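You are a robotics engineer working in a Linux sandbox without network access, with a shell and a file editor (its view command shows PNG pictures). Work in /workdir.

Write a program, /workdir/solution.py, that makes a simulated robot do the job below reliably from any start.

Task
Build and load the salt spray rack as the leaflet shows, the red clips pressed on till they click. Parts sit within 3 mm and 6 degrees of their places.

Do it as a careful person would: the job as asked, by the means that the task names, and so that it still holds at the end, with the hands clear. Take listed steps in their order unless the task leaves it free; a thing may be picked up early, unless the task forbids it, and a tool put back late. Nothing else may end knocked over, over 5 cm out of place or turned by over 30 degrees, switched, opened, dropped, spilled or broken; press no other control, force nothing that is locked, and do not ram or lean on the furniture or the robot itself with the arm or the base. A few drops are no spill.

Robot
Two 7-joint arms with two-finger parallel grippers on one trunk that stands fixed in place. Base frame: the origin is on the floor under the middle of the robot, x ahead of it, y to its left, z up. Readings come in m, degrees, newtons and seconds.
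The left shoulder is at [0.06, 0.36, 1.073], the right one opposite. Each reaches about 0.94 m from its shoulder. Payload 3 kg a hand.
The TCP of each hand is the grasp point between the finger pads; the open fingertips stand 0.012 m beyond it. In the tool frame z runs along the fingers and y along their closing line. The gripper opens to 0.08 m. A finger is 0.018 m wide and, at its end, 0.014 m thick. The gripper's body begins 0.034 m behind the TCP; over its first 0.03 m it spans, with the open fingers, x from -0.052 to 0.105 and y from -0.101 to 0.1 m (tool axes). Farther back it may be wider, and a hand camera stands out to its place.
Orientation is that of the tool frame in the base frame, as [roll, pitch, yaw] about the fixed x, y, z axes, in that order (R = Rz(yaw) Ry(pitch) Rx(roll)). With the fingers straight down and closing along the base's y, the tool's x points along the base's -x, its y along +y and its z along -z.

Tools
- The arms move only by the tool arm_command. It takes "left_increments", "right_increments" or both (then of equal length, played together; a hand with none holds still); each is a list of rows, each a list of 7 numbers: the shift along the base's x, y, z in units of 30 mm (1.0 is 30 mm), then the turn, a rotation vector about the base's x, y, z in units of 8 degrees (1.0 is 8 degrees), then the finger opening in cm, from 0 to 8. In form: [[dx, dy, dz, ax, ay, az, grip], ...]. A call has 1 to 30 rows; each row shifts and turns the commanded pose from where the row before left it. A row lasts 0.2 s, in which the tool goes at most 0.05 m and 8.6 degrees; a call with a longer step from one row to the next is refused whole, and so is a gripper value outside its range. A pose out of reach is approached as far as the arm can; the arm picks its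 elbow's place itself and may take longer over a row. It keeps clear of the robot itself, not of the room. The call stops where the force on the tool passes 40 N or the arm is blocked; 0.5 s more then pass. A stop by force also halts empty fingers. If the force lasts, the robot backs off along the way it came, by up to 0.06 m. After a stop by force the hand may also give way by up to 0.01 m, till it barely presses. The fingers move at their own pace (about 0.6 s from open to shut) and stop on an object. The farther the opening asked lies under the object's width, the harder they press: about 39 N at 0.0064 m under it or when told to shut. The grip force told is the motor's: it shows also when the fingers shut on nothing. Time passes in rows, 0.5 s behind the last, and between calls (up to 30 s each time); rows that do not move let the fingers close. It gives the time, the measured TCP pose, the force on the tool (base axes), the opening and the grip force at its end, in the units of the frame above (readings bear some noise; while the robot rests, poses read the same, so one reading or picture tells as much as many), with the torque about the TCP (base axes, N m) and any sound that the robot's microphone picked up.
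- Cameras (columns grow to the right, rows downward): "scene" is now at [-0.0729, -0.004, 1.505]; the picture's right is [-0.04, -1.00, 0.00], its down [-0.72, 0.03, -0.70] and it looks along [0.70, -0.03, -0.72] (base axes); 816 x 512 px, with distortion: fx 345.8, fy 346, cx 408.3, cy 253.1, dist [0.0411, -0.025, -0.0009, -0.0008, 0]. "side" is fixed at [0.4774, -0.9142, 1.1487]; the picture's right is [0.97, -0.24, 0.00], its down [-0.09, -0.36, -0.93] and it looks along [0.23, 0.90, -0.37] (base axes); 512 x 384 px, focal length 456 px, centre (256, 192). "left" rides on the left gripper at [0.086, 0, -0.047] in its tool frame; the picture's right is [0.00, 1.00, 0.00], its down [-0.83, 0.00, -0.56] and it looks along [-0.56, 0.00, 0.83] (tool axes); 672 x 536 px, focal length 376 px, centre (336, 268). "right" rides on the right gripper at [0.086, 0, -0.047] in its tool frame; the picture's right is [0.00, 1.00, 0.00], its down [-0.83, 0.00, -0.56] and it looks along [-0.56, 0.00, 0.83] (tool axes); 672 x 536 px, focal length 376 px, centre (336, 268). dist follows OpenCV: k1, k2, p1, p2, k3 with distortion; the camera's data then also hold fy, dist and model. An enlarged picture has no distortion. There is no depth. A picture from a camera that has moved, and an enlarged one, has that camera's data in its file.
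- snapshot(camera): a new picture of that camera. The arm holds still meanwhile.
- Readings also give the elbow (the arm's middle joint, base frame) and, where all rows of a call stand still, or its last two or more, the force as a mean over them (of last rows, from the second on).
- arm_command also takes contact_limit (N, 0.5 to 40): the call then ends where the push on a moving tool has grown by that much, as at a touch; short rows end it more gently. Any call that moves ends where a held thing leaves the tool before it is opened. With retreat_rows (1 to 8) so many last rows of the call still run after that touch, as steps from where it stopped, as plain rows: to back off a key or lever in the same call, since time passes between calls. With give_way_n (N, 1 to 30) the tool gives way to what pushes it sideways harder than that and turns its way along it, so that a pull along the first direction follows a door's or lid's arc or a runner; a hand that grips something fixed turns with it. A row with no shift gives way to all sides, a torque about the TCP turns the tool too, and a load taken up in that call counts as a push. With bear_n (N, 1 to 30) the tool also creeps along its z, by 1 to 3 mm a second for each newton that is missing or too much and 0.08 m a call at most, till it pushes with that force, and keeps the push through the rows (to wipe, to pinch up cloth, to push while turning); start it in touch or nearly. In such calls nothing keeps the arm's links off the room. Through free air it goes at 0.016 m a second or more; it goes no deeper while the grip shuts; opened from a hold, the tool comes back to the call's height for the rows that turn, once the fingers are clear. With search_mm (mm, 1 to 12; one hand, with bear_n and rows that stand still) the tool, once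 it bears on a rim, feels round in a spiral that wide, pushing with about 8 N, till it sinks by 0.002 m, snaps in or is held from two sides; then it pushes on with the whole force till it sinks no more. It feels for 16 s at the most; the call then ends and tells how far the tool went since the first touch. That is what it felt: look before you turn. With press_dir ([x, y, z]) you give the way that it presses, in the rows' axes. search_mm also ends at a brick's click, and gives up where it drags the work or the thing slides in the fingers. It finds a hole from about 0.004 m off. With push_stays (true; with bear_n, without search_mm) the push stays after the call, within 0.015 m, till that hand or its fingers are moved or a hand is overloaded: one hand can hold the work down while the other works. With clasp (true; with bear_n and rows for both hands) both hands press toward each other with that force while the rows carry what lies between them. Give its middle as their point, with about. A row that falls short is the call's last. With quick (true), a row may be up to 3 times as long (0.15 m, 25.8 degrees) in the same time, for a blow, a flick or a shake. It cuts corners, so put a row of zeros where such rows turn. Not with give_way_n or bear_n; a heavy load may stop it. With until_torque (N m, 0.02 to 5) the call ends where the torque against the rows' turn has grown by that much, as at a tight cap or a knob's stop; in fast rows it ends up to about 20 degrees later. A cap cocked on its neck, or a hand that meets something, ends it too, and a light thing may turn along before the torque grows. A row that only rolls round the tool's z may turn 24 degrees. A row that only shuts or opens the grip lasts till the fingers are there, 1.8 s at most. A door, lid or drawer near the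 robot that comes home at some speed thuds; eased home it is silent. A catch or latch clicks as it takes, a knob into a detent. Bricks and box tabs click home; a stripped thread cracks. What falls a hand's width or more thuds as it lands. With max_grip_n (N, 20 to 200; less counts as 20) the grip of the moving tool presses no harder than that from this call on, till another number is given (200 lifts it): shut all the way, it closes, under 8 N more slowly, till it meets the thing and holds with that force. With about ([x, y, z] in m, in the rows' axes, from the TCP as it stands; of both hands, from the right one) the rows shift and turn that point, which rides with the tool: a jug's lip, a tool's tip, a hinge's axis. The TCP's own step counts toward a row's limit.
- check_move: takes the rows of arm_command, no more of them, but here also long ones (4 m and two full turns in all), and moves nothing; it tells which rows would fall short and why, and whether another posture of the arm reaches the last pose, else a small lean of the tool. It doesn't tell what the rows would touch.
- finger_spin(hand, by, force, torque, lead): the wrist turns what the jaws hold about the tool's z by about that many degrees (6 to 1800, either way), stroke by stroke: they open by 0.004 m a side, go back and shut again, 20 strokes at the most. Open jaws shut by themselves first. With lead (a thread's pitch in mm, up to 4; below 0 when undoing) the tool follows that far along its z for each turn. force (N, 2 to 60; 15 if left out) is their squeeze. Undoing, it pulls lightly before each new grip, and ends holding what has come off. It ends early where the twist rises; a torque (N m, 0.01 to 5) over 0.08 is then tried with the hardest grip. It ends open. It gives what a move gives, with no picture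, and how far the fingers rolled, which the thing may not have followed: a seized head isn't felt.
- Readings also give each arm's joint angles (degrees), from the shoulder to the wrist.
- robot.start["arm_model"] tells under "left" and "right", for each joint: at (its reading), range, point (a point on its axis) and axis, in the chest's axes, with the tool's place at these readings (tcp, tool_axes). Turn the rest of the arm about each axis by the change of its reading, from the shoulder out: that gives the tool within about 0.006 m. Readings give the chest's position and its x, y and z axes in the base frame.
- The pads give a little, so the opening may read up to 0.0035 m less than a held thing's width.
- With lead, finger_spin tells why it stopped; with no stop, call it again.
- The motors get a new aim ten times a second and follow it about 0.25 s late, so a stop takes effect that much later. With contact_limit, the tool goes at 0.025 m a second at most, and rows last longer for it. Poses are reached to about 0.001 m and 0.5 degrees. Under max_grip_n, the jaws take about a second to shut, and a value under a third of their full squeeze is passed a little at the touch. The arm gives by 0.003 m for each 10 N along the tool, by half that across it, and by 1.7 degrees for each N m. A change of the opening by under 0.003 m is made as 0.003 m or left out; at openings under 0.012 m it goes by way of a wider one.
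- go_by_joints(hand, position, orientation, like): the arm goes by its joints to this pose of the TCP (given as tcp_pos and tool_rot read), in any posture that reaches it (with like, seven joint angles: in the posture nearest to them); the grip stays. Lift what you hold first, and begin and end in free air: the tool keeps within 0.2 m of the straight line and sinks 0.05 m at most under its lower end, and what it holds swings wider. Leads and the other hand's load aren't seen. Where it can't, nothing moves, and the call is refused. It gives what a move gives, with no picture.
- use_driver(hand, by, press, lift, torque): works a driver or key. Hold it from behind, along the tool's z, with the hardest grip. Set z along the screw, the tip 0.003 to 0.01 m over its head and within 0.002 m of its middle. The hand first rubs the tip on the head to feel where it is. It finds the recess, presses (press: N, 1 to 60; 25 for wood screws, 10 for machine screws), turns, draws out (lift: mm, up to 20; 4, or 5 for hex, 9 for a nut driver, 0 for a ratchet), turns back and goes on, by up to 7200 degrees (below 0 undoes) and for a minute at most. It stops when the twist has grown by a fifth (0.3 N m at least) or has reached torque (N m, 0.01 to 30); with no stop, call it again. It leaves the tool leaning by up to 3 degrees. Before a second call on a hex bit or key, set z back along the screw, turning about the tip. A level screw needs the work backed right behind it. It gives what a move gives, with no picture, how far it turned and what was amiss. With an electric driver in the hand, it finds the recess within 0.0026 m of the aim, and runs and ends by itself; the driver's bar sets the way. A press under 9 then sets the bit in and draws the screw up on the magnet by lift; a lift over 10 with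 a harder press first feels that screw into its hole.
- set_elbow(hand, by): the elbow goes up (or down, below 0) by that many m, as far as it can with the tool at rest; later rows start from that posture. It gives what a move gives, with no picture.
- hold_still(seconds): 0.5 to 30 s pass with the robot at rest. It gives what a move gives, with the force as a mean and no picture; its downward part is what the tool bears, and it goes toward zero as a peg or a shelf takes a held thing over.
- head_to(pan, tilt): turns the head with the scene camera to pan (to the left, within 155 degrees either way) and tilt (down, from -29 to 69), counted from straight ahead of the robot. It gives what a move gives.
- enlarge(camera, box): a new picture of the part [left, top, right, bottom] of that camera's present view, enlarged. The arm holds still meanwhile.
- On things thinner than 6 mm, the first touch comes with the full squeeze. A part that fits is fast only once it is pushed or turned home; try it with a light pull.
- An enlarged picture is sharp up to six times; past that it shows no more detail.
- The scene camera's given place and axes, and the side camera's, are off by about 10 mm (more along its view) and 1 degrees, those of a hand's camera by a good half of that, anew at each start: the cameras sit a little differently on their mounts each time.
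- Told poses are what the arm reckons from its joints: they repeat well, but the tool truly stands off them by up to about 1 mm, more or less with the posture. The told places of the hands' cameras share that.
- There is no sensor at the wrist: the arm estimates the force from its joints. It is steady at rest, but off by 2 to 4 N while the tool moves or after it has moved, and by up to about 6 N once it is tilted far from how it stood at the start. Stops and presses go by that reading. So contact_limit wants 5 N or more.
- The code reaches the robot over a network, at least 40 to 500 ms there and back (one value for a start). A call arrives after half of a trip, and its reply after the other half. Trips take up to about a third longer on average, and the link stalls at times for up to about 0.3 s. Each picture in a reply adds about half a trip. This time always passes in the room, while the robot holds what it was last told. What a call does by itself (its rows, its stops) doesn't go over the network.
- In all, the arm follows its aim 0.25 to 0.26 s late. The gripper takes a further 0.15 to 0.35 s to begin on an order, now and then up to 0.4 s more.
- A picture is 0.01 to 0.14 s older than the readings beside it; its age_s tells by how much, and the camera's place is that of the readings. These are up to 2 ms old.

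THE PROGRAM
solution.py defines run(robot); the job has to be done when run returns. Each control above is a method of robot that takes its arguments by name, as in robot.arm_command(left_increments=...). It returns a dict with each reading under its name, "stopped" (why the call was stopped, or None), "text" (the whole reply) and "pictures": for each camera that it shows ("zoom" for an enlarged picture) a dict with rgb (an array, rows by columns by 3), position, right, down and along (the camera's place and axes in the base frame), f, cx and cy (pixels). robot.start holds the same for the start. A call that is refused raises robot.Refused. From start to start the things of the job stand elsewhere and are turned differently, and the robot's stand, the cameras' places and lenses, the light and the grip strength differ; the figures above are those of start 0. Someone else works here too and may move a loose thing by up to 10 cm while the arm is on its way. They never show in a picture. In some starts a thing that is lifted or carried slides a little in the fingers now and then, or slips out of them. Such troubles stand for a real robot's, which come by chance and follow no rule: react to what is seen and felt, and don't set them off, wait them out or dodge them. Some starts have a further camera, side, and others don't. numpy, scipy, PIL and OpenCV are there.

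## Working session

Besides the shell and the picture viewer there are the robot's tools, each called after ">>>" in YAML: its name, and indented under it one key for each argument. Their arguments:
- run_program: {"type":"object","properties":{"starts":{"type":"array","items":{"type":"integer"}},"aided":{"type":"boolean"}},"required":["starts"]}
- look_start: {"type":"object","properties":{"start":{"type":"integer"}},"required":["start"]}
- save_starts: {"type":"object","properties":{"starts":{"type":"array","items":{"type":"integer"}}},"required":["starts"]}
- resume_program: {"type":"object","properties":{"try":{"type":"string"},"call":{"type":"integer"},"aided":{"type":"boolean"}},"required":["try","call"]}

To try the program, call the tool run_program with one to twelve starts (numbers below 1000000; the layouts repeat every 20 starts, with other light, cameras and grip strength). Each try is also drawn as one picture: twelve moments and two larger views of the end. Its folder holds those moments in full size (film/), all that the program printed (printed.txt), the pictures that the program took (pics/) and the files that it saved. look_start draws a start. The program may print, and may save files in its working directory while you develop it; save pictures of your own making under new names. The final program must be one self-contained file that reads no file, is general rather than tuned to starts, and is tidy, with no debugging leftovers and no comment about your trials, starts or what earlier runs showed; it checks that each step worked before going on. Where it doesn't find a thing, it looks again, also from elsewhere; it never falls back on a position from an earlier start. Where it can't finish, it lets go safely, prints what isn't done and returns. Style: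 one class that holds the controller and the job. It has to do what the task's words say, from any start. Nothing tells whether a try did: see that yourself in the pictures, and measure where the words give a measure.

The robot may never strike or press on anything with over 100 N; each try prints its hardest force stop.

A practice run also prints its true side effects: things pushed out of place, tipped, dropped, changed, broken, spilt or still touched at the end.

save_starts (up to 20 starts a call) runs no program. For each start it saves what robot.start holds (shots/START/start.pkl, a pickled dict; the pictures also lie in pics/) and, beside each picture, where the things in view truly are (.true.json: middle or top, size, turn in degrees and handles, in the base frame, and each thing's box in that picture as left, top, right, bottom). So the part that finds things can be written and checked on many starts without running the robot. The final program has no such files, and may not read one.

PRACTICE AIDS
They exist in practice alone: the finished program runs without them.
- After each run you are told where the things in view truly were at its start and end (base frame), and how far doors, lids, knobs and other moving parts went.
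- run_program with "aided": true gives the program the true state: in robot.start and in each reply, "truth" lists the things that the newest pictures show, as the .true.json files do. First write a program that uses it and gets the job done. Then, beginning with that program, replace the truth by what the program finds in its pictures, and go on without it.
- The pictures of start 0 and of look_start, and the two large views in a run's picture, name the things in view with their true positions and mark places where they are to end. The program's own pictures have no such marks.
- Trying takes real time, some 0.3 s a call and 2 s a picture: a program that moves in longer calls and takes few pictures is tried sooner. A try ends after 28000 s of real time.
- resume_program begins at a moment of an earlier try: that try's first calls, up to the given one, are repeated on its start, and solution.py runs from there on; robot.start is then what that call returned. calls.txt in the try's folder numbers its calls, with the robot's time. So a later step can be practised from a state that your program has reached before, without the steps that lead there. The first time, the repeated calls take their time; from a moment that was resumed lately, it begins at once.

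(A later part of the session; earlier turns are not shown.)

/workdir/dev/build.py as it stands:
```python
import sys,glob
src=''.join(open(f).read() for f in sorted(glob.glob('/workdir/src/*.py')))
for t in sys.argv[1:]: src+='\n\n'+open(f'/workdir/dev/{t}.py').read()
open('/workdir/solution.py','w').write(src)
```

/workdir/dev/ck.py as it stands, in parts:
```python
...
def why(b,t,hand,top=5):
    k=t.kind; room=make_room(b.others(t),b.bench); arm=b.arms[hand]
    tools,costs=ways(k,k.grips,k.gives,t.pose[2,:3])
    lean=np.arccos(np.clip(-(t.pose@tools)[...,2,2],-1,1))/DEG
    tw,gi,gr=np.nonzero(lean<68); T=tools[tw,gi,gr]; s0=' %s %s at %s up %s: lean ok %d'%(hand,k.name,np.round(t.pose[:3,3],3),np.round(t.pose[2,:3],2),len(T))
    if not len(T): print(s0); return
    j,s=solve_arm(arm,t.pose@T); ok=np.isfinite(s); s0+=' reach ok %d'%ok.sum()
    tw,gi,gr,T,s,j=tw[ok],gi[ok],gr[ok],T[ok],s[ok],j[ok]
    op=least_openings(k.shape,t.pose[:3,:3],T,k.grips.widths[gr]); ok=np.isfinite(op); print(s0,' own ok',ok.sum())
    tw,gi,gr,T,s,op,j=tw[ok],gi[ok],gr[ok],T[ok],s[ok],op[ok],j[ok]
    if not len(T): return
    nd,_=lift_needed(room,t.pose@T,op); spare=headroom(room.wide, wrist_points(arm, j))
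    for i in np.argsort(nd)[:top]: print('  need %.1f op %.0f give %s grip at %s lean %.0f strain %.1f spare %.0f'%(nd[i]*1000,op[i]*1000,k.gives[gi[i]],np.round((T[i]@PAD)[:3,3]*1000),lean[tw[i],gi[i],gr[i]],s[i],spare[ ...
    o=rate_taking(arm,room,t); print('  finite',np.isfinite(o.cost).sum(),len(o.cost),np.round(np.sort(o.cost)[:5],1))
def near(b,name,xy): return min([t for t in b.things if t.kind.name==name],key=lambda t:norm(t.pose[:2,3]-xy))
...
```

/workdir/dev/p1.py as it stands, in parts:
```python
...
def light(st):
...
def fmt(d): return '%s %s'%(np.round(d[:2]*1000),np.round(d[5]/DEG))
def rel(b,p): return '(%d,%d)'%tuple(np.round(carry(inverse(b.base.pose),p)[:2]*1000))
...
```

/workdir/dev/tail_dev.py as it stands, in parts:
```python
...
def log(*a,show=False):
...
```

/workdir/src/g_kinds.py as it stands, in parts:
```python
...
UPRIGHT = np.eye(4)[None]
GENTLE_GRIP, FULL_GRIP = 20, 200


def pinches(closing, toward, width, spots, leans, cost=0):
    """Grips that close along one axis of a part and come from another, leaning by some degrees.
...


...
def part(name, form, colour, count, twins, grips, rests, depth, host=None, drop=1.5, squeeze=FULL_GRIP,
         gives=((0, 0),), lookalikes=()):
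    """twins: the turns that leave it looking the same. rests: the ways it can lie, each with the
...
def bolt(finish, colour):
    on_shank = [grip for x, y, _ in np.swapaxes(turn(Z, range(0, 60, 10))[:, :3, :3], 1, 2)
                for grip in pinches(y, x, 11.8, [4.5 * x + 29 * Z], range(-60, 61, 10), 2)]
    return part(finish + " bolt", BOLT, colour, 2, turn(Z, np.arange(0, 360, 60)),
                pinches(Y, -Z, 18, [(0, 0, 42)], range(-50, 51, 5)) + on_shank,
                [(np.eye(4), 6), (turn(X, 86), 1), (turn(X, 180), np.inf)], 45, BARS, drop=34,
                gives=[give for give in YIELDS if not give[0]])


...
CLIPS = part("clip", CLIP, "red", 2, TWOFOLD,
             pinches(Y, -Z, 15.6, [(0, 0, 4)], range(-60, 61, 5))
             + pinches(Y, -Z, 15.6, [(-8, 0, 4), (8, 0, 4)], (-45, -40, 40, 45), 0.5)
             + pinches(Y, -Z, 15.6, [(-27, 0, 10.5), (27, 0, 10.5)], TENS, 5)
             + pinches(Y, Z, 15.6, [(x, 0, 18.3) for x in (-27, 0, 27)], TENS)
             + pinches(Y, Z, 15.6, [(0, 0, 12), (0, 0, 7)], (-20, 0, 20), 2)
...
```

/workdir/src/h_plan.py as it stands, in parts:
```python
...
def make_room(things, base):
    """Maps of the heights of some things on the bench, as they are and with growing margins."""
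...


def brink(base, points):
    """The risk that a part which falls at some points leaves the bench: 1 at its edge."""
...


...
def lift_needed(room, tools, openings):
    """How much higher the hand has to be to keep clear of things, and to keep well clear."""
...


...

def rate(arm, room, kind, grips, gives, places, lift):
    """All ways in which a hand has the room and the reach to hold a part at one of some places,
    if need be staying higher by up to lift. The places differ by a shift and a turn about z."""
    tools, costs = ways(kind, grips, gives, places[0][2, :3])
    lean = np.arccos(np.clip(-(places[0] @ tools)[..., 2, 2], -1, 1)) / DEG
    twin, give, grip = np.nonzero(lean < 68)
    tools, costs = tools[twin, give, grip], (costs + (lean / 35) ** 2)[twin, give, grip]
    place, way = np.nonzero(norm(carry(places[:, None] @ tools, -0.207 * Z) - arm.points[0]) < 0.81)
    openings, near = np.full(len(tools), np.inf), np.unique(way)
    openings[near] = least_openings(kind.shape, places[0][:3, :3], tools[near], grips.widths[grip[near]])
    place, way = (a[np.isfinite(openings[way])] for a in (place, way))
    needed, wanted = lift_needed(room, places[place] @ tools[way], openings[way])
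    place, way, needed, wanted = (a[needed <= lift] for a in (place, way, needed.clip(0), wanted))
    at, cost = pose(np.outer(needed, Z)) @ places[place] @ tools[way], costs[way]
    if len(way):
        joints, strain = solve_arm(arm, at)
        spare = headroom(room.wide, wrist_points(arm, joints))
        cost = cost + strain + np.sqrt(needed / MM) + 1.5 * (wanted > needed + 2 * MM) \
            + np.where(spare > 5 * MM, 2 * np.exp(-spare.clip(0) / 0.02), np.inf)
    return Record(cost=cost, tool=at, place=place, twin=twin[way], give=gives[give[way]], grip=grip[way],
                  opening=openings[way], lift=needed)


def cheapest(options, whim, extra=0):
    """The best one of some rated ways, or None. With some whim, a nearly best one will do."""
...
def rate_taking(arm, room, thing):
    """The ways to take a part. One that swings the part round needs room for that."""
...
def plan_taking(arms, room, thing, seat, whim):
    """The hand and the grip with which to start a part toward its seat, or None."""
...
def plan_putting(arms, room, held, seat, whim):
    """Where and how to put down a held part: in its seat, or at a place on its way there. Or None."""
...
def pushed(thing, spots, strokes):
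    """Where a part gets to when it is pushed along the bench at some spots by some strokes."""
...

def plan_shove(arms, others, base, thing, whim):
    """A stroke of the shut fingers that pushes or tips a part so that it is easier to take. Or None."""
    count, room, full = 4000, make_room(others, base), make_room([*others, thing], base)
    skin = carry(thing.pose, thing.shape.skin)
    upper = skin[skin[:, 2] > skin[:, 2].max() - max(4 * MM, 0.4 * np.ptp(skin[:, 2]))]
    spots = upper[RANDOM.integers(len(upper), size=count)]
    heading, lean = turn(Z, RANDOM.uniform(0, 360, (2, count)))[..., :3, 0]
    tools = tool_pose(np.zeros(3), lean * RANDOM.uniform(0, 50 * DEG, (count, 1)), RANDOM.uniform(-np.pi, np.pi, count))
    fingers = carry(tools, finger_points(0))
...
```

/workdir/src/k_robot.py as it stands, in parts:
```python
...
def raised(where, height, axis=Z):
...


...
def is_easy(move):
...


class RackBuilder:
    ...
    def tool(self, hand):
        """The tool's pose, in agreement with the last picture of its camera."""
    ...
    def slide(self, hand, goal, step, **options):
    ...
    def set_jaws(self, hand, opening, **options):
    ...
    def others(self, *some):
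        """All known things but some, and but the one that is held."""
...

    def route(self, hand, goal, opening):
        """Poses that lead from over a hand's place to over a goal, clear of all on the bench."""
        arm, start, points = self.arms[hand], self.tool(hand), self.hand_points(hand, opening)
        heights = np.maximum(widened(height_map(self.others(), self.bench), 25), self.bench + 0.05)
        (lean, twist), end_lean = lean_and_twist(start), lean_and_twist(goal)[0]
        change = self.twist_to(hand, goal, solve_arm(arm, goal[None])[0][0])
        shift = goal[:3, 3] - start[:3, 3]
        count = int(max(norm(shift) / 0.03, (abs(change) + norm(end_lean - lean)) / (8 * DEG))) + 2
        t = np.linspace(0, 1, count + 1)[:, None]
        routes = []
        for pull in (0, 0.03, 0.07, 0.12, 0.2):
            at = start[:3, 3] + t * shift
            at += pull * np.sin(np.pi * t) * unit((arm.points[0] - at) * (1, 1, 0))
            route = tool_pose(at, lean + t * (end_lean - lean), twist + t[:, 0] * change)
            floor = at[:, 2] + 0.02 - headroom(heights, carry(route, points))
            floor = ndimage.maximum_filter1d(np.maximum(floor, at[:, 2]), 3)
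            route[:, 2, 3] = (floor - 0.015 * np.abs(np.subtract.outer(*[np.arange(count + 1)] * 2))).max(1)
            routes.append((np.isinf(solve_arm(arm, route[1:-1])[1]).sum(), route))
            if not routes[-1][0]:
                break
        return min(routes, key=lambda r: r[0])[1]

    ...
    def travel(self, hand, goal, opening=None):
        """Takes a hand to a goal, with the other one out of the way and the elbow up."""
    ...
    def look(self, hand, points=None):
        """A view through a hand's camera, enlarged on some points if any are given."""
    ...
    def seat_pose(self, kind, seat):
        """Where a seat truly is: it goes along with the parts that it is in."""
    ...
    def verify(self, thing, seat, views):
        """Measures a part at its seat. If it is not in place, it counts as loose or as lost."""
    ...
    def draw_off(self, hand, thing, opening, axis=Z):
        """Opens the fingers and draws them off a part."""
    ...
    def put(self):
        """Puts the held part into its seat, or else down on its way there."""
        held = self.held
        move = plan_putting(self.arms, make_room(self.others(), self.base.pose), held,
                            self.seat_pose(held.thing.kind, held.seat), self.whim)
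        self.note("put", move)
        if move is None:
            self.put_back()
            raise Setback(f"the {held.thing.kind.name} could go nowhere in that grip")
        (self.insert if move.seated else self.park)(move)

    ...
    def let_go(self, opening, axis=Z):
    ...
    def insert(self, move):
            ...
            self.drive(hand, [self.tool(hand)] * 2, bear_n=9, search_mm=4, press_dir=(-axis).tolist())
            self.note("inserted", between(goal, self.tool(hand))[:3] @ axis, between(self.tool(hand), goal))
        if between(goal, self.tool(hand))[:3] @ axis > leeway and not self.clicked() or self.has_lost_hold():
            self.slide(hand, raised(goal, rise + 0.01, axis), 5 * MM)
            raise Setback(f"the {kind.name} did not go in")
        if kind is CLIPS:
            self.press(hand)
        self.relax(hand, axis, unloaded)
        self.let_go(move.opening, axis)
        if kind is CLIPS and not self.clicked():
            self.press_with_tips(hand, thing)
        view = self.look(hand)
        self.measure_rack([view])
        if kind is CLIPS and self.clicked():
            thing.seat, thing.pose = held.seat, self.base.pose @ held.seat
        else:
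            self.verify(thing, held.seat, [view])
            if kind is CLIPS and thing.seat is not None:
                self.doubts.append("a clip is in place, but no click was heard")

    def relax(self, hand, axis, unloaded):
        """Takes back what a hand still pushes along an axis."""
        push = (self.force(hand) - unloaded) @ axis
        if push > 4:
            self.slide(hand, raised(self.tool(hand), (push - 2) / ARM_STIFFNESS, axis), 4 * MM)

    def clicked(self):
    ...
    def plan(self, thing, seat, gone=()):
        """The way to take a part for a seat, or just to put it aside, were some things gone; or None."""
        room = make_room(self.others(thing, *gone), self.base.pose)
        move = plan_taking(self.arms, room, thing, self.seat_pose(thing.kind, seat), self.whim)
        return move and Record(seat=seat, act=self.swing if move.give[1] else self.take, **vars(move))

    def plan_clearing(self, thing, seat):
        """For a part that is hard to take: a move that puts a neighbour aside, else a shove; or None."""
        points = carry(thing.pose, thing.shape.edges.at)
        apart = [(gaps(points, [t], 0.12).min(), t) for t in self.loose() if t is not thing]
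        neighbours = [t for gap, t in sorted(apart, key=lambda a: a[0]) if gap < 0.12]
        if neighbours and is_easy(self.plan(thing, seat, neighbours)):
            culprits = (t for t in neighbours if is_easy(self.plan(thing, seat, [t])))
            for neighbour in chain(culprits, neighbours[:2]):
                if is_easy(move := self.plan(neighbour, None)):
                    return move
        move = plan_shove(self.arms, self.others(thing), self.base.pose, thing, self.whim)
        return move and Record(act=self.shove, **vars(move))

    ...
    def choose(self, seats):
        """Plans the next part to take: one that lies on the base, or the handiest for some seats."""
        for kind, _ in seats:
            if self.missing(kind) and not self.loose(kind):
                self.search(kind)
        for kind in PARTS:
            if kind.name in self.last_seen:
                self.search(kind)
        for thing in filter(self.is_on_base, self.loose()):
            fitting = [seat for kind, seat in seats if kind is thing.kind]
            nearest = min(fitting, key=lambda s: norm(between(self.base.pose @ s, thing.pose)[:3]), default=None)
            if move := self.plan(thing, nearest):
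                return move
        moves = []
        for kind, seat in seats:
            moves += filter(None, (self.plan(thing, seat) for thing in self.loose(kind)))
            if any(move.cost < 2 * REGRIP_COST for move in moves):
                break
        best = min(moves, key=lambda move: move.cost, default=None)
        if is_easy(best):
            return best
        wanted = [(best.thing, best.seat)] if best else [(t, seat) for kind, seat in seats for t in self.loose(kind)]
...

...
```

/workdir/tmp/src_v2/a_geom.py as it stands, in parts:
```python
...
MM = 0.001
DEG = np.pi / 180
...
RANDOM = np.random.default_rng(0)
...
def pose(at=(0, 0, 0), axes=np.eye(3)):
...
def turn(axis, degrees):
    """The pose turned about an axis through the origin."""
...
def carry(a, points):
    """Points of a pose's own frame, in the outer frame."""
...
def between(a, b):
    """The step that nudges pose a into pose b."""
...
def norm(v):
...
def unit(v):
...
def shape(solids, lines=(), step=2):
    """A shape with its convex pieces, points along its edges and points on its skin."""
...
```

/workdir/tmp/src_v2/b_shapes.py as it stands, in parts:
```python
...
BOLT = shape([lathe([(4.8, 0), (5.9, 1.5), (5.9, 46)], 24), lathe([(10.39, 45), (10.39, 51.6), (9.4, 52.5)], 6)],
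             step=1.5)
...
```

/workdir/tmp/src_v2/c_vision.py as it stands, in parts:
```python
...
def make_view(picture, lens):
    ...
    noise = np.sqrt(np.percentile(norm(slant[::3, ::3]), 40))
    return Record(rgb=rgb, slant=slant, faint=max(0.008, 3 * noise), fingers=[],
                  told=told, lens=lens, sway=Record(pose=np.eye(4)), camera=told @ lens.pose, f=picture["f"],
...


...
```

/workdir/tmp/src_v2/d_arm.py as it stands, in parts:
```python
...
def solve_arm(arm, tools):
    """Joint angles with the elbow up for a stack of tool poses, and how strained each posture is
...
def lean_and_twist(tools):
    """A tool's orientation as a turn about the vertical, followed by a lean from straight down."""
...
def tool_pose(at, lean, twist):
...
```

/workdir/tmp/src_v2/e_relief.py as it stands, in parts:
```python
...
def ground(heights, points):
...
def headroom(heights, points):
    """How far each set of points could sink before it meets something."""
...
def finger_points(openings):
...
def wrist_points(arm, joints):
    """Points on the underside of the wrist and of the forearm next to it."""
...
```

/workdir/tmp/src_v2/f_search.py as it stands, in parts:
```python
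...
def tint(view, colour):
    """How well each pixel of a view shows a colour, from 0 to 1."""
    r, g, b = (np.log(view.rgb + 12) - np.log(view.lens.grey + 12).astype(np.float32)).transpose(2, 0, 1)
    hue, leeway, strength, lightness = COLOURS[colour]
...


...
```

```bash
cd /workdir && python - <<'E'
p='src/h_plan.py'; s=open(p).read()
a=s.index('def plan_shove')
s=s[:a]+'''def rate_shoving(arm, room, full, thing):
    """Random strokes of the shut fingers against a part. room is without the part, full is with it."""
    count, skin = 12000, carry(thing.pose, thing.shape.skin)
    upper = skin[skin[:, 2] > skin[:, 2].max() - max(4 * MM, 0.4 * np.ptp(skin[:, 2]))]
    spots = upper[RANDOM.integers(len(upper), size=count)]
    heading, lean = turn(Z, RANDOM.uniform(0, 360, (2, count)))[..., :3, 0]
    tools = tool_pose(np.zeros(3), lean * RANDOM.uniform(0, 55 * DEG, (count, 1)), RANDOM.uniform(-np.pi, np.pi, count))
    fingers = carry(tools, finger_points(0)[::3])
    tools[:, :3, 3] = spots - fingers[np.arange(count), fingers[..., 2].argmin(1)] - 4 * MM * Z
    strokes = heading * RANDOM.uniform(0.01, 0.06, (count, 1))
    paths = pose(np.linspace(-0.03 * heading, strokes, 6)) @ tools
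    good = np.flatnonzero(within_reach(arm, paths).all(0))[:3000]
    for heights, tools in zip([full] + [room] * 5, paths):
        good = good[lift_needed(heights, tools[good], 0)[0] <= 0]
    if not len(good):
        return Record(cost=np.zeros(0))
    results = np.array([pushed(thing, spots[good], share * (strokes + 0.01 * heading)[good]) for share in (0.3, 0.6, 1)])
    swept = carry(results, thing.shape.skin[:100])
    cost = 100 * (ground(room.loose, swept) > swept[..., 2] + 2 * MM).mean((0, 2)) + 12 * brink(room.base, swept[-1]).max(-1) \\
        + 100 * np.maximum(0, norm((swept[-1] - arm.points[0])[..., :2]).min(-1) - 0.75)
    cost = cost + (posture_cost(arm, room, paths[0, good]) + posture_cost(arm, room, paths[-1, good])) / 2
    return Record(cost=cost, tool=paths[0, good], end=paths[-1, good], result=results[-1])


def plan_shove(arms, room, full, thing):
    """A stroke that pushes or tips a part so that it is easier to take, or None."""
    moves = []
    for hand, arm in arms.items():
        options = rate_shoving(arm, room, full, thing)
        moves += [Record(hand=hand, thing=thing, **vars(best)) for _ in range(16) if (best := cheapest(options, 15))]
    for move in moves:
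        after = Record(kind=thing.kind, shape=thing.shape, pose=move.result)
        move.cost += min(rate_taking(arm, room, after).cost.min(initial=60) for arm in arms.values())
    return min(moves, key=lambda m: m.cost, default=None)
'''
s=s.replace('''    place, way = np.nonzero(norm(carry(places[:, None] @ tools, -0.207 * Z) - arm.points[0]) < 0.81)
''','''    place, way = np.nonzero(within_reach(arm, places[:, None] @ tools))
''')
s=s.replace('''    if len(way):
        joints, strain = solve_arm(arm, at)
        spare = headroom(room.wide, wrist_points(arm, joints))
        cost = cost + strain + np.sqrt(needed / MM) + 1.5 * (wanted > needed + 2 * MM) \\
            + np.where(spare > 5 * MM, 2 * np.exp(-spare.clip(0) / 0.02), np.inf)
''','''    if len(way):
        cost = cost + posture_cost(arm, room, at) + np.sqrt(needed / MM) + 1.5 * (wanted > needed + 2 * MM)
''')
s=s.replace('''def rate(arm, room''','''def within_reach(arm, tools):
    return norm(carry(tools, -0.207 * Z) - arm.points[0]) < 0.81


def posture_cost(arm, room, tools):
    """The strain of an arm at some tool poses, and how near its wrist comes to things."""
    joints, strain = solve_arm(arm, tools)
    spare = headroom(room.wide, wrist_points(arm, joints))
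    return strain + np.where(spare > 5 * MM, 2 * np.exp(-spare.clip(0) / 0.02), np.inf)


def rate(arm, room''',1)
open(p,'w').write(s)

p='src/k_robot.py'; s=open(p).read()
s=s.replace('''        move = plan_shove(self.arms, self.others(thing), self.base.pose, thing, self.whim)
''','''        move = plan_shove(self.arms, self.room(thing), self.room(), thing)
''')
s=s.replace('''        room = make_room(self.others(thing, *gone), self.base.pose)
        move = plan_taking(self.arms, room, thing, self.seat_pose(thing.kind, seat), self.whim)
''','''        move = plan_taking(self.arms, self.room(thing, *gone), thing, self.seat_pose(thing.kind, seat), self.whim)
''')
s=s.replace('''        move = plan_putting(self.arms, make_room(self.others(), self.base.pose), held,
                            self.seat_pose(held.thing.kind, held.seat), self.whim)''','''        move = plan_putting(self.arms, self.room(), held, self.seat_pose(held.thing.kind, held.seat), self.whim)''')
s=s.replace('''    def route(self, hand, goal, opening):
        """Poses that lead from over a hand's place to over a goal, clear of all on the bench."""
''','''    def room(self, *gone):
        return make_room(self.others(*gone), self.base.pose)

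    def route(self, hand, goal, opening):
        """Poses that lead from over a hand's place to over a goal, clear of all on the bench, within
        the arm's reach, and with a held part well inside the bench's edges."""
''')
s=s.replace('''        for pull in (0, 0.03, 0.07, 0.12, 0.2):
            at = start[:3, 3] + t * shift
            at += pull * np.sin(np.pi * t) * unit((arm.points[0] - at) * (1, 1, 0))
''','''        for pull in (0, 0.03, 0.07, 0.12, 0.2, *(-0.04, -0.08, -0.12) * bool(self.held)):
            at = start[:3, 3] + t * shift
            at += pull * (1 - np.abs(2 * t - 1) ** 3) * unit((arm.points[0] - at) * (1, 1, 0))
''')
s=s.replace('''            routes.append((np.isinf(solve_arm(arm, route[1:-1])[1]).sum(), route))
            if not routes[-1][0]:
                break
''','''            risk = 0.1 + brink(self.base.pose, at[1:]) if self.held else np.ones(count)
            routes.append((np.isinf(solve_arm(arm, route[1:-1])[1]).sum() + norm(np.diff(at, axis=0)) @ risk, route))
''')
s=s.replace('''        if is_easy(best):
''','''        if is_easy(best) or best and self.whim < 2:
''')
# squaring pinch
s=s.replace('''        self.let_go(move.opening, axis)
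        if kind is CLIPS and not self.clicked():
''','''        self.let_go(move.opening, axis)
        if thing.shape is BOLT and held.width < HEAD_WIDTH * MM:
            self.square_head(hand, thing, held.seat)
        if kind is CLIPS and not self.clicked():
''')
s=s.replace('''    def relax(self, hand''','''    def square_head(self, hand, bolt, seat):
        """Turns the head of a bolt in its hole square to the rack, by closing the fingers on it."""
        bolt.pose, kind = self.seat_pose(bolt.kind, seat), bolt.kind
        options = rate(self.arms[hand], self.room(bolt), kind, kind.grips, kind.gives[:1], bolt.pose[None], 3 * MM)
        if move := cheapest(options, 0, np.where(kind.grips.widths[options.grip] < HEAD_WIDTH * MM, np.inf, 0)):
            self.travel(hand, raised(move.tool, 0.03), move.opening)
            self.verify(bolt, seat, [self.look(hand)])
            if any(t is bolt for t in self.things) and self.slide(hand, move.tool, 4 * MM, contact_limit=7):
                self.set_jaws(hand, 0, max_grip_n=GENTLE_GRIP)
            self.draw_off(hand, bolt, move.opening)

    def relax(self, hand''')
open(p,'w').write(s)
p='src/g_kinds.py'; s=open(p).read()
s=s.replace("pinches(Y, -Z, 18, [(0, 0, 42)]","pinches(Y, -Z, HEAD_WIDTH, [(0, 0, 42)]").replace("GENTLE_GRIP, FULL_GRIP = 20, 200\n","GENTLE_GRIP, FULL_GRIP = 20, 200\nHEAD_WIDTH = 18\n")
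open(p,'w').write(s)
p='src/c_vision.py'; s=open(p).read()
s=s.replace("return Record(rgb=rgb, slant=slant,","return Record(rgb=rgb.round().astype(np.uint8), slant=slant,")
open(p,'w').write(s)
p='src/f_search.py'; s=open(p).read()
s=s.replace("r, g, b = (np.log(view.rgb + 12) - np.log(view.lens.grey + 12).astype(np.float32)).transpose(2, 0, 1)","r, g, b = (np.log(view.rgb.astype(np.float32) + 12) - np.log(view.lens.grey + 12).astype(np.float32)).transpose(2, 0, 1)")
open(p,'w').write(s)
E
grep -n "\.rgb" src/*.py | cut -c1-170; sed -i 's/make_room(b.others(t),b.bench)/b.room(t)/' dev/ck.py
cd dev; export OMP_NUM_THREADS=1 NOCLIP=1; (python p1.py 1 16 > ../tmp/p_a.txt 2>&1 &) ; python p1.py 14 9 > ../tmp/p_b.txt 2>&1; sleep 15; cat ../tmp/p_a.txt ../tmp/p_b.txt; cat > m8.py <<'E'
from ck import *
for st,xy in ((1,(137,331)),(16,(114,301)),(18,(108,239)),(14,(145,277))):
    b=light(st); t=near(b,'bar',carry(b.base.pose,(xy[0]/1000,xy[1]/1000,0))[:2])
    b.things=[o for o in b.things if o is t or o.kind.name not in('bar','cheek')]
    print(st,'now',[round(rate_taking(a,b.room(t),t).cost.min(initial=99)) for a in b.arms.values()])
    for i in range(2):
        t0=time.process_time(); p=plan_shove(b.arms,b.room(t),b.room(),t)
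        if p: print('   c%.0f'%p.cost,np.round((p.end-p.tool)[:3,3]*1000),'at',rel(b,p.tool[:3,3]),fmt(between(t.pose,p.result)),'l%.0f (%.0fs)'%(norm(lean_and_twist(p.tool)[0])/DEG,time.process_time()-t0))
E
python m8.py
```

```text
src/f_search.py:19:    r, g, b = (np.log(view.rgb.astype(np.float32) + 12) - np.log(view.lens.grey + 12).astype(np.float32)).transpose(2, 0, 1)
src/f_search.py:30:    mask = np.zeros(view.rgb.shape[:2], np.uint8)
src/f_search.py:40:    mask = np.zeros(view.rgb.shape[:2], np.uint8)
src/k_robot.py:260:                lens.grey = np.median(np.concatenate([pick(v.rgb, project(v, plate)[0]) for v in views]), 0)
start 1
  bar     l (137,331) up1.0 c52 l21 give[-8  0] lift4 -> park(-180,-40) up1.0 c19 l21 (2s)
  funnel  r (115,-247) up0.4 c18 l19 lift4 -> park(-15,-200) up0.4 c12 l13 (5s)
start 16
  collect r (-38,-123) up0.5 c11 l24 lift2 -> park(-75,-460) up1.0 c8 l40 (4s)
  SWING bar l (114,301) up0.9 c51 l41 give[-12  30] lift1
  bar     l (136,308) up0.9 c33 l41 give[-12   0] -> seat c7 l41 lift4 (2s)
start 14
  SWING bar l (145,277) up1.0 c32 l30 give[  4 -45] lift3
  zinc bo r (25,-324) up1.0 c17 l0 -> park(-135,0) up1.0 c17 l0 (5s)
  SHOVE funnel right (102,-303) c10 [-15.  87.   0.] [-29.  74.] -59.0 l39 (2s)
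  funnel  r (93,-249) up0.4 c15 l23 -> park(-15,-420) up0.4 c13 l23 (5s)
start 9
  bar     l (92,292) up-0.9 c43 l37 give[-8  0] -> seat c6 l41 lift2 (2s)
1 now [22, 99]
   c27 [-53.  24.   0.] at (137,412) [-16.   7.] 18.0 l34 (5s)
   c25 [-27. -45.   0.] at (139,431) [ -9. -14.] 15.0 l27 (5s)
16 now [32, 99]
   c48 [13. 40.  0.] at (85,308) [ 6. 18.] -7.0 l43 (2s)
   c45 [  6. -46.   0.] at (110,410) [  4. -27.] -1.0 l30 (2s)
18 now [43, 99]
   c46 [31. 41.  0.] at (82,159) [17. 22.] 8.0 l33 (2s)
   c73 [42.  6.  0.] at (77,241) [22.  3.] -3.0 l49 (1s)
14 now [26, 99]
   c73 [ 13. -53.   0.] at (115,260) [  6. -25.] 14.0 l34 (3s)
```

```bash
cd /workdir && python - <<'E'
p='dev/tail_dev.py'; s=open(p).read()
s=s.replace("""            m=a[0]
""","""            m=a[0]
            if what=='take' and m.act.__name__=='shove':
                log('SHOVE',m.hand,m.thing.kind.name,'cost %.0f'%m.cost,np.round(m.tool[:3,3],3),np.round(m.end[:3,3],3)); return
""")
open(p,'w').write(s)
E
echo '{}' > tmp/cfg.json; python dev/build.py tail_dev; python -c "import ast;ast.parse(open('solution.py').read())"
```

```text
(no output)
```

>>> run_program:
  starts: [41,58,54,56,43]

```text
start 41: the program ran to its end; ended at 946 s after 355 calls; force stops 0; side effects: none; picture: runs/018_start41/film.png
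truly, at the start (base frame, m): rack cheek middle [0.695, 0.272, 0.785], turned -95.0 degrees; hanger bar middle [0.797, 0.178, 0.764], turned -95.0 degrees; rack cheek middle [0.689, 0.207, 0.785], turned -95.0 degrees; hanger bar middle [0.927, 0.231, 0.746], turned 109.0 degrees; zinc sample bolt middle [0.919, -0.424, 0.766], turned 91.0 degrees; zinc sample bolt middle [0.727, -0.469, 0.774], turned -15.0 degrees; passivated sample bolt middle [0.693, -0.244, 0.766], turned 44.0 degrees; passivated sample bolt middle [0.715, -0.29, 0.774], turned -90.0 degrees; oxide sample bolt middle [0.696, -0.365, 0.774], turned 5.0 degrees; oxide sample bolt middle [0.827, -0.443, 0.774], turned 20.0 degrees; fog collector middle [0.785, -0.29, 0.778], turned -90.0 degrees; fog funnel middle [0.905, -0.347, 0.757], turned -20.0 degrees; reference panel middle [0.785, -0.428, 0.783], turned -90.0 degrees; locking clip middle [0.659, 0.337, 0.748], turned -85.0 degrees; locking clip middle [0.629, 0.004, 0.748], turned 132.0 degrees; frame board middle [0.752, 0.182, 0.751], turned -95.0 degrees
truly, at the end (base frame, m): rack cheek middle [0.812, -0.009, 0.791], turned -88.0 degrees; hanger bar middle [0.789, -0.094, 0.822], turned -88.0 degrees; rack cheek middle [0.818, -0.179, 0.791], turned -88.0 degrees; hanger bar middle [0.84, -0.093, 0.822], turned 92.0 degrees; zinc sample bolt middle [0.788, -0.044, 0.81], turned 32.0 degrees; zinc sample bolt middle [0.838, -0.043, 0.81], turned 152.0 degrees; passivated sample bolt middle [0.789, -0.094, 0.81], turned -27.0 degrees; passivated sample bolt middle [0.841, -0.093, 0.81], turned 92.0 degrees; oxide sample bolt middle [0.791, -0.144, 0.81], turned -28.0 degrees; oxide sample bolt middle [0.842, -0.143, 0.81],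 turned 92.0 degrees; fog collector middle [0.724, -0.028, 0.784], turned 47.0 degrees; fog funnel middle [0.723, -0.028, 0.811], turned 32.0 degrees; reference panel middle [0.734, -0.152, 0.79], turned -88.0 degrees; locking clip middle [0.812, -0.009, 0.83], turned -88.0 degrees; locking clip middle [0.818, -0.179, 0.83], turned -88.0 degrees
survey done, missing []
SETBACK #88 the cheek did not go in
SETBACK #95 the cheek did not go in
SETBACK #102 the cheek did not go in
STUCK no collector can be found and taken
seated 14 of 15, calls 355, sim 946 s, real 1594 s

start 58: the program ran to its end; ended at 428 s after 135 calls; force stops 0; side effects: none; picture: runs/018_start58/film.png
truly, at the start (base frame, m): rack cheek middle [0.695, 0.25, 0.785], turned -90.0 degrees; hanger bar middle [0.787, 0.147, 0.764], turned 101.0 degrees; rack cheek middle [0.695, 0.185, 0.785], turned -90.0 degrees; hanger bar middle [0.898, 0.139, 0.751], turned 90.0 degrees; zinc sample bolt middle [0.852, -0.505, 0.766], turned -22.0 degrees; zinc sample bolt middle [0.688, -0.491, 0.766], turned -2.0 degrees; passivated sample bolt middle [0.631, -0.268, 0.774], turned 37.0 degrees; passivated sample bolt middle [0.767, -0.232, 0.759], turned -180.0 degrees; oxide sample bolt middle [0.725, -0.322, 0.774], turned -29.0 degrees; oxide sample bolt middle [0.851, -0.418, 0.774], turned 46.0 degrees; fog collector middle [0.785, -0.29, 0.778], turned -90.0 degrees; fog funnel middle [0.937, -0.308, 0.771], turned 27.0 degrees; reference panel middle [0.785, -0.428, 0.783], turned -90.0 degrees; locking clip middle [0.789, 0.315, 0.748], turned -127.0 degrees; locking clip middle [0.621, 0.065, 0.754], turned 180.0 degrees; specimen board middle [0.75, -0.36, 0.756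], turned -90.0 degrees
truly, at the end (base frame, m): rack cheek middle [0.818, -0.015, 0.791], turned -90.0 degrees; hanger bar middle [0.844, -0.1, 0.822], turned 90.0 degrees; rack cheek middle [0.818, -0.185, 0.791], turned -90.0 degrees; hanger bar middle [0.919, 0.117, 0.746], turned 83.0 degrees; zinc sample bolt middle [0.852, -0.505, 0.766], turned -22.0 degrees; zinc sample bolt middle [0.688, -0.491, 0.766], turned -2.0 degrees; passivated sample bolt middle [0.631, -0.268, 0.774], turned 37.0 degrees; passivated sample bolt middle [0.715, -0.539, 0.748], turned 2.0 degrees; oxide sample bolt middle [0.725, -0.322, 0.774], turned -29.0 degrees; oxide sample bolt middle [0.851, -0.418, 0.774], turned 46.0 degrees; fog collector middle [0.785, -0.29, 0.778], turned -90.0 degrees; fog funnel middle [0.937, -0.308, 0.771], turned 27.0 degrees; reference panel middle [0.785, -0.428, 0.783], turned -90.0 degrees; locking clip middle [0.789, 0.316, 0.748], turned -125.0 degrees; locking clip middle [0.614, 0.065, 0.748], turned -178.0 degrees
survey done, missing []
STUCK no bar can be found and taken
seated 3 of 15, calls 135, sim 428 s, real 631 s

start 54: the program ran to its end; ended at 838 s after 216 calls; force stops 0; side effects: none; picture: runs/018_start54/film.png
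truly, at the start (base frame, m): rack cheek middle [0.677, 0.426, 0.785], turned -85.0 degrees; hanger bar middle [0.794, 0.351, 0.764], turned -85.0 degrees; rack cheek middle [0.683, 0.362, 0.785], turned -85.0 degrees; hanger bar middle [0.935, 0.327, 0.746], turned 75.0 degrees; zinc sample bolt middle [0.815, -0.273, 0.774], turned 66.0 degrees; zinc sample bolt middle [0.685, -0.311, 0.774], turned -16.0 degrees; passivated sample bolt middle [0.672, -0.149, 0.774], turned -8.0 degrees; passivated sample bolt middle [0.715, -0.14, 0.774], turned -90.0 degrees; oxide sample bolt middle [0.732, -0.244, 0.774], turned 93.0 degrees; oxide sample bolt middle [0.593, -0.081, 0.766], turned -93.0 degrees; fog collector middle [0.761, -0.114, 0.778], turned 2.0 degrees; fog funnel middle [0.893, -0.252, 0.757], turned 176.0 degrees; reference panel middle [0.785, -0.278, 0.783], turned -90.0 degrees; locking clip middle [0.608, 0.275, 0.752], turned -175.0 degrees; locking clip middle [0.635, 0.177, 0.748], turned 91.0 degrees; specimen board middle [0.75, -0.21, 0.756], turned -90.0 degrees
truly, at the end (base frame, m): rack cheek middle [0.671, 0.46, 0.756], turned 95.0 degrees; hanger bar middle [0.795, 0.351, 0.764], turned -85.0 degrees; rack cheek middle [0.805, -0.01, 0.771], turned -90.0 degrees; hanger bar middle [0.935, 0.327, 0.746], turned 75.0 degrees; zinc sample bolt middle [0.815, -0.273, 0.774], turned 66.0 degrees; zinc sample bolt middle [0.685, -0.311, 0.774], turned -16.0 degrees; passivated sample bolt middle [0.672, -0.149, 0.774], turned -8.0 degrees; passivated sample bolt middle [0.715, -0.14, 0.774], turned -90.0 degrees; oxide sample bolt middle [0.732, -0.244, 0.774], turned 93.0 degrees; oxide sample bolt middle [0.593, -0.081, 0.766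], turned -93.0 degrees; fog collector middle [0.761, -0.114, 0.778], turned 2.0 degrees; fog funnel middle [0.893, -0.252, 0.757], turned 176.0 degrees; reference panel middle [0.785, -0.278, 0.783], turned -90.0 degrees; locking clip middle [0.608, 0.275, 0.752], turned -175.0 degrees; locking clip middle [0.635, 0.177, 0.748], turned 91.0 degrees
survey done, missing []
SETBACK #46 the hand was stopped on its way
SETBACK #66 the cheek did not go in
SETBACK #73 the cheek did not go in
SETBACK #80 the cheek did not go in
SETBACK #87 the cheek did not go in
SETBACK #94 the cheek did not go in
SETBACK #101 the cheek did not go in
SETBACK #108 the cheek did not go in
SETBACK #115 the cheek did not go in
SETBACK #122 the cheek did not go in
SETBACK #129 the cheek did not go in
SETBACK #136 the cheek did not go in
SETBACK #143 the cheek did not go in
SETBACK #150 the cheek did not go in
SETBACK #157 the cheek did not go in
SETBACK #164 the cheek did not go in
SETBACK #171 the cheek did not go in
SETBACK #178 the cheek did not go in
SETBACK #184 the cheek could go nowhere in that grip
SETBACK #198 the cheek did not go in
SETBACK #205 the cheek did not go in
SETBACK #212 the cheek did not go in
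STUCK a cheek does not go into its place
seated 0 of 15, calls 216, sim 838 s, real 2027 s

start 56: the program ran to its end; ended at 827 s after 339 calls; force stops 0; side effects: none; picture: runs/018_start56/film.png
truly, at the start (base frame, m): rack cheek middle [0.687, 0.332, 0.785], turned -82.0 degrees; hanger bar middle [0.807, 0.262, 0.764], turned -82.0 degrees; rack cheek middle [0.696, 0.267, 0.785], turned -82.0 degrees; hanger bar middle [0.904, 0.25, 0.751], turned -82.0 degrees; zinc sample bolt middle [0.619, -0.47, 0.766], turned -172.0 degrees; zinc sample bolt middle [0.751, -0.448, 0.766], turned -45.0 degrees; passivated sample bolt middle [0.655, -0.24, 0.774], turned -90.0 degrees; passivated sample bolt middle [0.715, -0.24, 0.774], turned -90.0 degrees; oxide sample bolt middle [0.797, -0.307, 0.774], turned -101.0 degrees; oxide sample bolt middle [0.677, -0.472, 0.766], turned 180.0 degrees; fog collector middle [0.752, -0.174, 0.767], turned -163.0 degrees; fog funnel middle [0.896, -0.299, 0.771], turned 50.0 degrees; reference panel middle [0.785, -0.378, 0.783], turned -90.0 degrees; locking clip middle [0.612, 0.253, 0.748], turned 1.0 degrees; locking clip middle [0.636, -0.142, 0.748], turned -12.0 degrees; frame board middle [0.763, 0.256, 0.751], turned -82.0 degrees
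truly, at the end (base frame, m): rack cheek middle [0.818, 0.035, 0.791], turned 90.0 degrees; hanger bar middle [0.791, -0.051, 0.822], turned -90.0 degrees; rack cheek middle [0.818, -0.135, 0.791], turned -90.0 degrees; hanger bar middle [0.843, -0.05, 0.822], turned 90.0 degrees; zinc sample bolt middle [0.843, 0.0, 0.81], turned 30.0 degrees; zinc sample bolt middle [0.791, -0.001, 0.81], turned 148.0 degrees; passivated sample bolt middle [0.792, -0.05, 0.81], turned -90.0 degrees; passivated sample bolt middle [0.844, -0.05, 0.81], turned 90.0 degrees; oxide sample bolt middle [0.791, -0.101, 0.81], turned 30.0 degrees; oxide sample bolt middle [0.843, -0.101, 0.81], turned 90.0 degrees; fog collector middle [0.73, 0.02, 0.784], turned -57.0 degrees; fog funnel middle [0.73, 0.02, 0.811], turned 75.0 degrees; reference panel middle [0.736, -0.105, 0.79], turned -90.0 degrees; locking clip middle [0.818, 0.035, 0.83], turned 90.0 degrees; locking clip middle [0.818, -0.135, 0.83], turned -90.0 degrees
survey done, missing []
SETBACK #132 the bar did not go in
SETBACK #139 the bar did not go in
SETBACK #146 the bar did not go in
seated 15 of 15, calls 339, sim 827 s, real 1392 s

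start 43: the program ran to its end; ended at 885 s after 335 calls; force stops 0; side effects: none; picture: runs/018_start43/film.png
truly, at the start (base frame, m): rack cheek middle [0.669, 0.388, 0.785], turned -95.0 degrees; hanger bar middle [0.748, 0.299, 0.763], turned -103.0 degrees; rack cheek middle [0.663, 0.323, 0.785], turned -95.0 degrees; hanger bar middle [0.872, 0.346, 0.752], turned 72.0 degrees; zinc sample bolt middle [0.623, -0.307, 0.774], turned -55.0 degrees; zinc sample bolt middle [0.645, -0.385, 0.766], turned -21.0 degrees; passivated sample bolt middle [0.628, -0.212, 0.774], turned 20.0 degrees; passivated sample bolt middle [0.664, -0.153, 0.774], turned 4.0 degrees; oxide sample bolt middle [0.664, -0.251, 0.774], turned -88.0 degrees; oxide sample bolt middle [0.862, -0.279, 0.748], turned -58.0 degrees; fog collector middle [0.732, -0.178, 0.778], turned -88.0 degrees; fog funnel middle [0.824, -0.226, 0.779], turned 31.0 degrees; reference panel middle [0.737, -0.316, 0.783], turned -88.0 degrees; locking clip middle [0.652, 0.264, 0.763], turned -95.0 degrees; locking clip middle [0.599, 0.18, 0.748], turned 81.0 degrees; specimen board middle [0.699, -0.249, 0.756], turned -88.0 degrees
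truly, at the end (base frame, m): rack cheek middle [0.768, 0.085, 0.791], turned -90.0 degrees; hanger bar middle [0.794, 0.0, 0.822], turned 90.0 degrees; rack cheek middle [0.768, -0.085, 0.791], turned 90.0 degrees; hanger bar middle [0.741, 0.0, 0.822], turned -90.0 degrees; zinc sample bolt middle [0.742, 0.05, 0.81], turned -149.0 degrees; zinc sample bolt middle [0.794, 0.05, 0.81], turned 30.0 degrees; passivated sample bolt middle [0.742, 0.0, 0.81], turned 30.0 degrees; passivated sample bolt middle [0.794, 0.0, 0.81], turned 151.0 degrees; oxide sample bolt middle [0.794, -0.05, 0.81], turned -29.0 degrees; oxide sample bolt middle [0.741, -0.05, 0.81], turned -147.0 degrees; fog collector middle [0.68, 0.07, 0.784], turned -134.0 degrees; fog funnel middle [0.68, 0.07, 0.81], turned 135.0 degrees; reference panel middle [0.685, -0.055, 0.79], turned 90.0 degrees; locking clip middle [0.768, -0.085, 0.83], turned -90.0 degrees; locking clip middle [0.768, 0.085, 0.83], turned -91.0 degrees
survey done, missing []
SETBACK #71 the bar did not come up
SETBACK #113 the hand was stopped on its way
SETBACK #305 the hand was stopped on its way
seated 15 of 15, calls 335, sim 885 s, real 1496 s
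```

```bash
cd /workdir/dev && cat > s.sh <<'E'
#!/bin/bash
python sm.py "$@" | sed 's/<host[^>]*>//g; s/STOP([a-z]* hand): it sank[^)]*)/SANK/g; s/STOP([a-z]* hand): it felt[^)]*)/FELT/g' | cut -c1-${W:-380}
E
chmod +x s.sh; ./s.sh 018
```

```text
== 018_start41
 survey done, missing []
#50 l cheek c1.1 l20 (0.693,0.272) | seat l20 <base 0.83 2.1mm 0deg> short 12.9 short -0.0 <base 0.34 1.5mm 0deg> <sits cheek 0.38 1.0mm 2deg>
#67 r cheek c0.7 l20 (0.809,-0.009) | seat l20 <base 0.44 0.8mm 0deg> short 15.3 short 15.2 SETBACK #88 the cheek did not go in | seat l20 <base 0.44 0.4mm 0deg> short 15.3 short 15.0 SETBACK #95 the cheek did not go in | seat l21 <base 0.39 0.6mm 0deg> short 15.0 short 14.8 SETBACK #102 the cheek did not go in | seat l21 <base 0.40 0.7mm 0deg> short 14.8 SANK short -1.2 <base 
#111 l bar c4.1 l20 (0.801,0.224) | seat l20 <base 0.63 1.7mm 0deg>  short 9.2 SANK short 0.5
#128 l bar c51.3 l21[-8  0] (0.896,0.321) <held 0.93 1.7mm 5deg> | park l20 (0.586,0.391)
#140 r bar c4.2 l20 (0.592,0.269) | seat l20 <base 0.45 2.8mm 0deg>  <base 0.37 0.2mm 0deg>
#155 l clip c19.0 l40[-4  0] (0.688,0.335) | park l49 (0.66,0.385)
#169 l clip c4.2 l50 (0.651,0.389) | seat l39 short 2.7 snap(Fz 4.1)
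#195 r clip c4.5 l50 (0.639,-0.13) | seat l40 short 3.3 snap(Fz 4.2)
#211 r zinc bolt c4.5 l20 (0.728,-0.468) <confirm 0.91 0.9mm 3deg> | seat l20 <base 0.60 2.0mm 0deg>
#239 r black bolt c2.7 l20 (0.826,-0.442) <confirm 0.65 0.6mm 2deg> | seat l19
#305 r collector c0.2 l10 (0.785,-0.289) | seat l10 short 13.9 SANK short 0.6
#347 <sits collector 0.80 4.6mm 1deg> <sits zinc bolt 0.64 0.4mm 4deg>
#353 STUCK no collector can be found and taken seated 14 of 15, calls 355, sim 946 s, real 1594 s
== 018_start43
 survey done, missing []
#66 l bar c3.4 l20[-4  0] (0.756,0.343) LEFT@[0.7549, 0.344, 0.8235] SETBACK #71 the bar did not come up
#91 l bar c7.3 l18[8 0] (0.859,0.302) | seat l20  
#105 l clip c0.8 l20 (0.652,0.264) | seat l20 LEFT@[0.7015, 0.1917, 0.8476] SETBACK #113 the hand was stopped on its way
#114 l clip c0.8 l20 (0.649,0.246) | seat l19  snap(Fz -0.3)
#150 r clip c3.9 l50 (0.699,-0.407) | seat l40 <base 0.84 2.2mm 0deg> snap(Fz 2.2)
#216 r yellow bolt c2.0 l0 (0.628,-0.213) | seat l1 <held 0.90 3.4mm 1deg>
#251 l black bolt c16.0 l46 (0.607,0.123) <held 0.81 6.2mm 4deg> | seat l36 <base 0.83 1.8mm 0deg> short 18.3 SANK short 0.1
#267 r panel c0.3 l20 (0.738,-0.317) | seat l1 <base 0.51 1.7mm 0deg>
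#283 r collector c0.2 l10 (0.732,-0.18) | seat l9 short 10.6 SANK short 1.6
#297 r funnel c0.0 l0 (0.694,-0.421) <confirm 0.84 2.6mm 0deg> | seat l0 LEFT@[0.7642, -0.1517, 0.9026] SETBACK #305 the hand was stopped on its way
#327 seated 15 of 15, calls 335, sim 885 s, real 1496 s
== 018_start54
 survey done, missing []
#37 l cheek c2.4 l20 (0.682,0.362) | seat l20 LEFT@[0.8174, -0.034, 0.8584] SETBACK #46 the hand was stopped on its way
#47 l cheek c1.6 l30 (0.678,0.427) | seat l30 short 24.3 short 24.2 SETBACK #66 the cheek did not go in | seat l30 short 24.1 short 24.1 SETBACK #73 the cheek did not go in | seat l30 short 24.1 short 24.1 SETBACK #80 the cheek did not go in | seat l30 short 24.1 short 24.1 SETBACK #87 the cheek did not go in | seat l30 short 23.7 short 23.8 SETBACK #94 the cheek did not go in 
#185 l cheek c2.0 l18 (0.679,0.428) <held 0.84 6.8mm 4deg> | seat l25 short 25.1 short 25.1 SETBACK #198 the cheek did not go in | seat l24 short 24.9 short 24.9 SETBACK #205 the cheek did not go in | seat l25 short 24.8 short 24.6 SETBACK #212 the cheek did not go in STUCK a cheek does not go into its place LEFT@[0.6908, 0.4122, 0.8817] seated 0 of 15, calls 216, sim 838 s, re
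== 018_start56
 survey done, missing []
#78 l bar c2.3 l20 (0.804,0.289) | seat l20  short 10.6 SANK short 0.5
#92 l bar c51.9 l41[-12  30] (0.9,0.298)
#99 l bar c33.8 l39[-12   0] (0.896,0.317) <held 0.87 2.8mm 2deg> | park l42 (0.61,-0.001)
#118 r bar c4.1 l20 (0.61,0.043) <confirm 0.95 3.1mm 1deg> | seat l20  short 12.6 SANK short 6.9 SETBACK #132 the bar did not go in | seat l20  short 12.9 SANK short 4.6 SETBACK #139 the bar did not go in | seat l19  short 12.4 SANK short 4.7 SETBACK #146 the bar did not go in | seat l18   short 12.0 SANK short 0.4
#166 r clip c4.9 l45 (0.64,0.042) | seat l45  short 2.9 snap(Fz 3.3)
#180 l clip c24.3 l40[4 0] (0.617,0.225) | park l51 (0.664,0.461)
#193 l clip c3.8 l50 (0.661,0.446) | seat l40 <base 0.89 1.8mm 0deg> short 3.2 snap(Fz 6.4)
#207 r zinc bolt c5.4 l25 (0.619,-0.47) | seat l25 <base 0.65 2.0mm 0deg>
#237 r black bolt c2.6 l15 (0.677,-0.472) | seat l15 
#330 <sits panel 0.80 1.5mm 4deg> seated 15 of 15, calls 339, sim 827 s, real 1392 s
== 018_start58
 survey done, missing []
#49 r cheek c1.1 l20 (0.693,0.185) <confirm 0.92 2.5mm 0deg> | seat l21
#63 l cheek c1.2 l19 (0.694,0.25) | seat l19 <base 0.85 1.7mm 0deg> short 13.6 SANK short -0.8
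#90 r bar c2.3 l10 (0.655,-0.106) | seat l11 <base 0.84 1.8mm 0deg>
#105 l bar c62.0 l51[-12  45] (0.9,0.235)
#114 l bar c67.5 l40[ 4 45] (0.914,0.223)
#127 STUCK no bar can be found and taken seated 3 of 15, calls 135, sim 428 s, real 631 s
```

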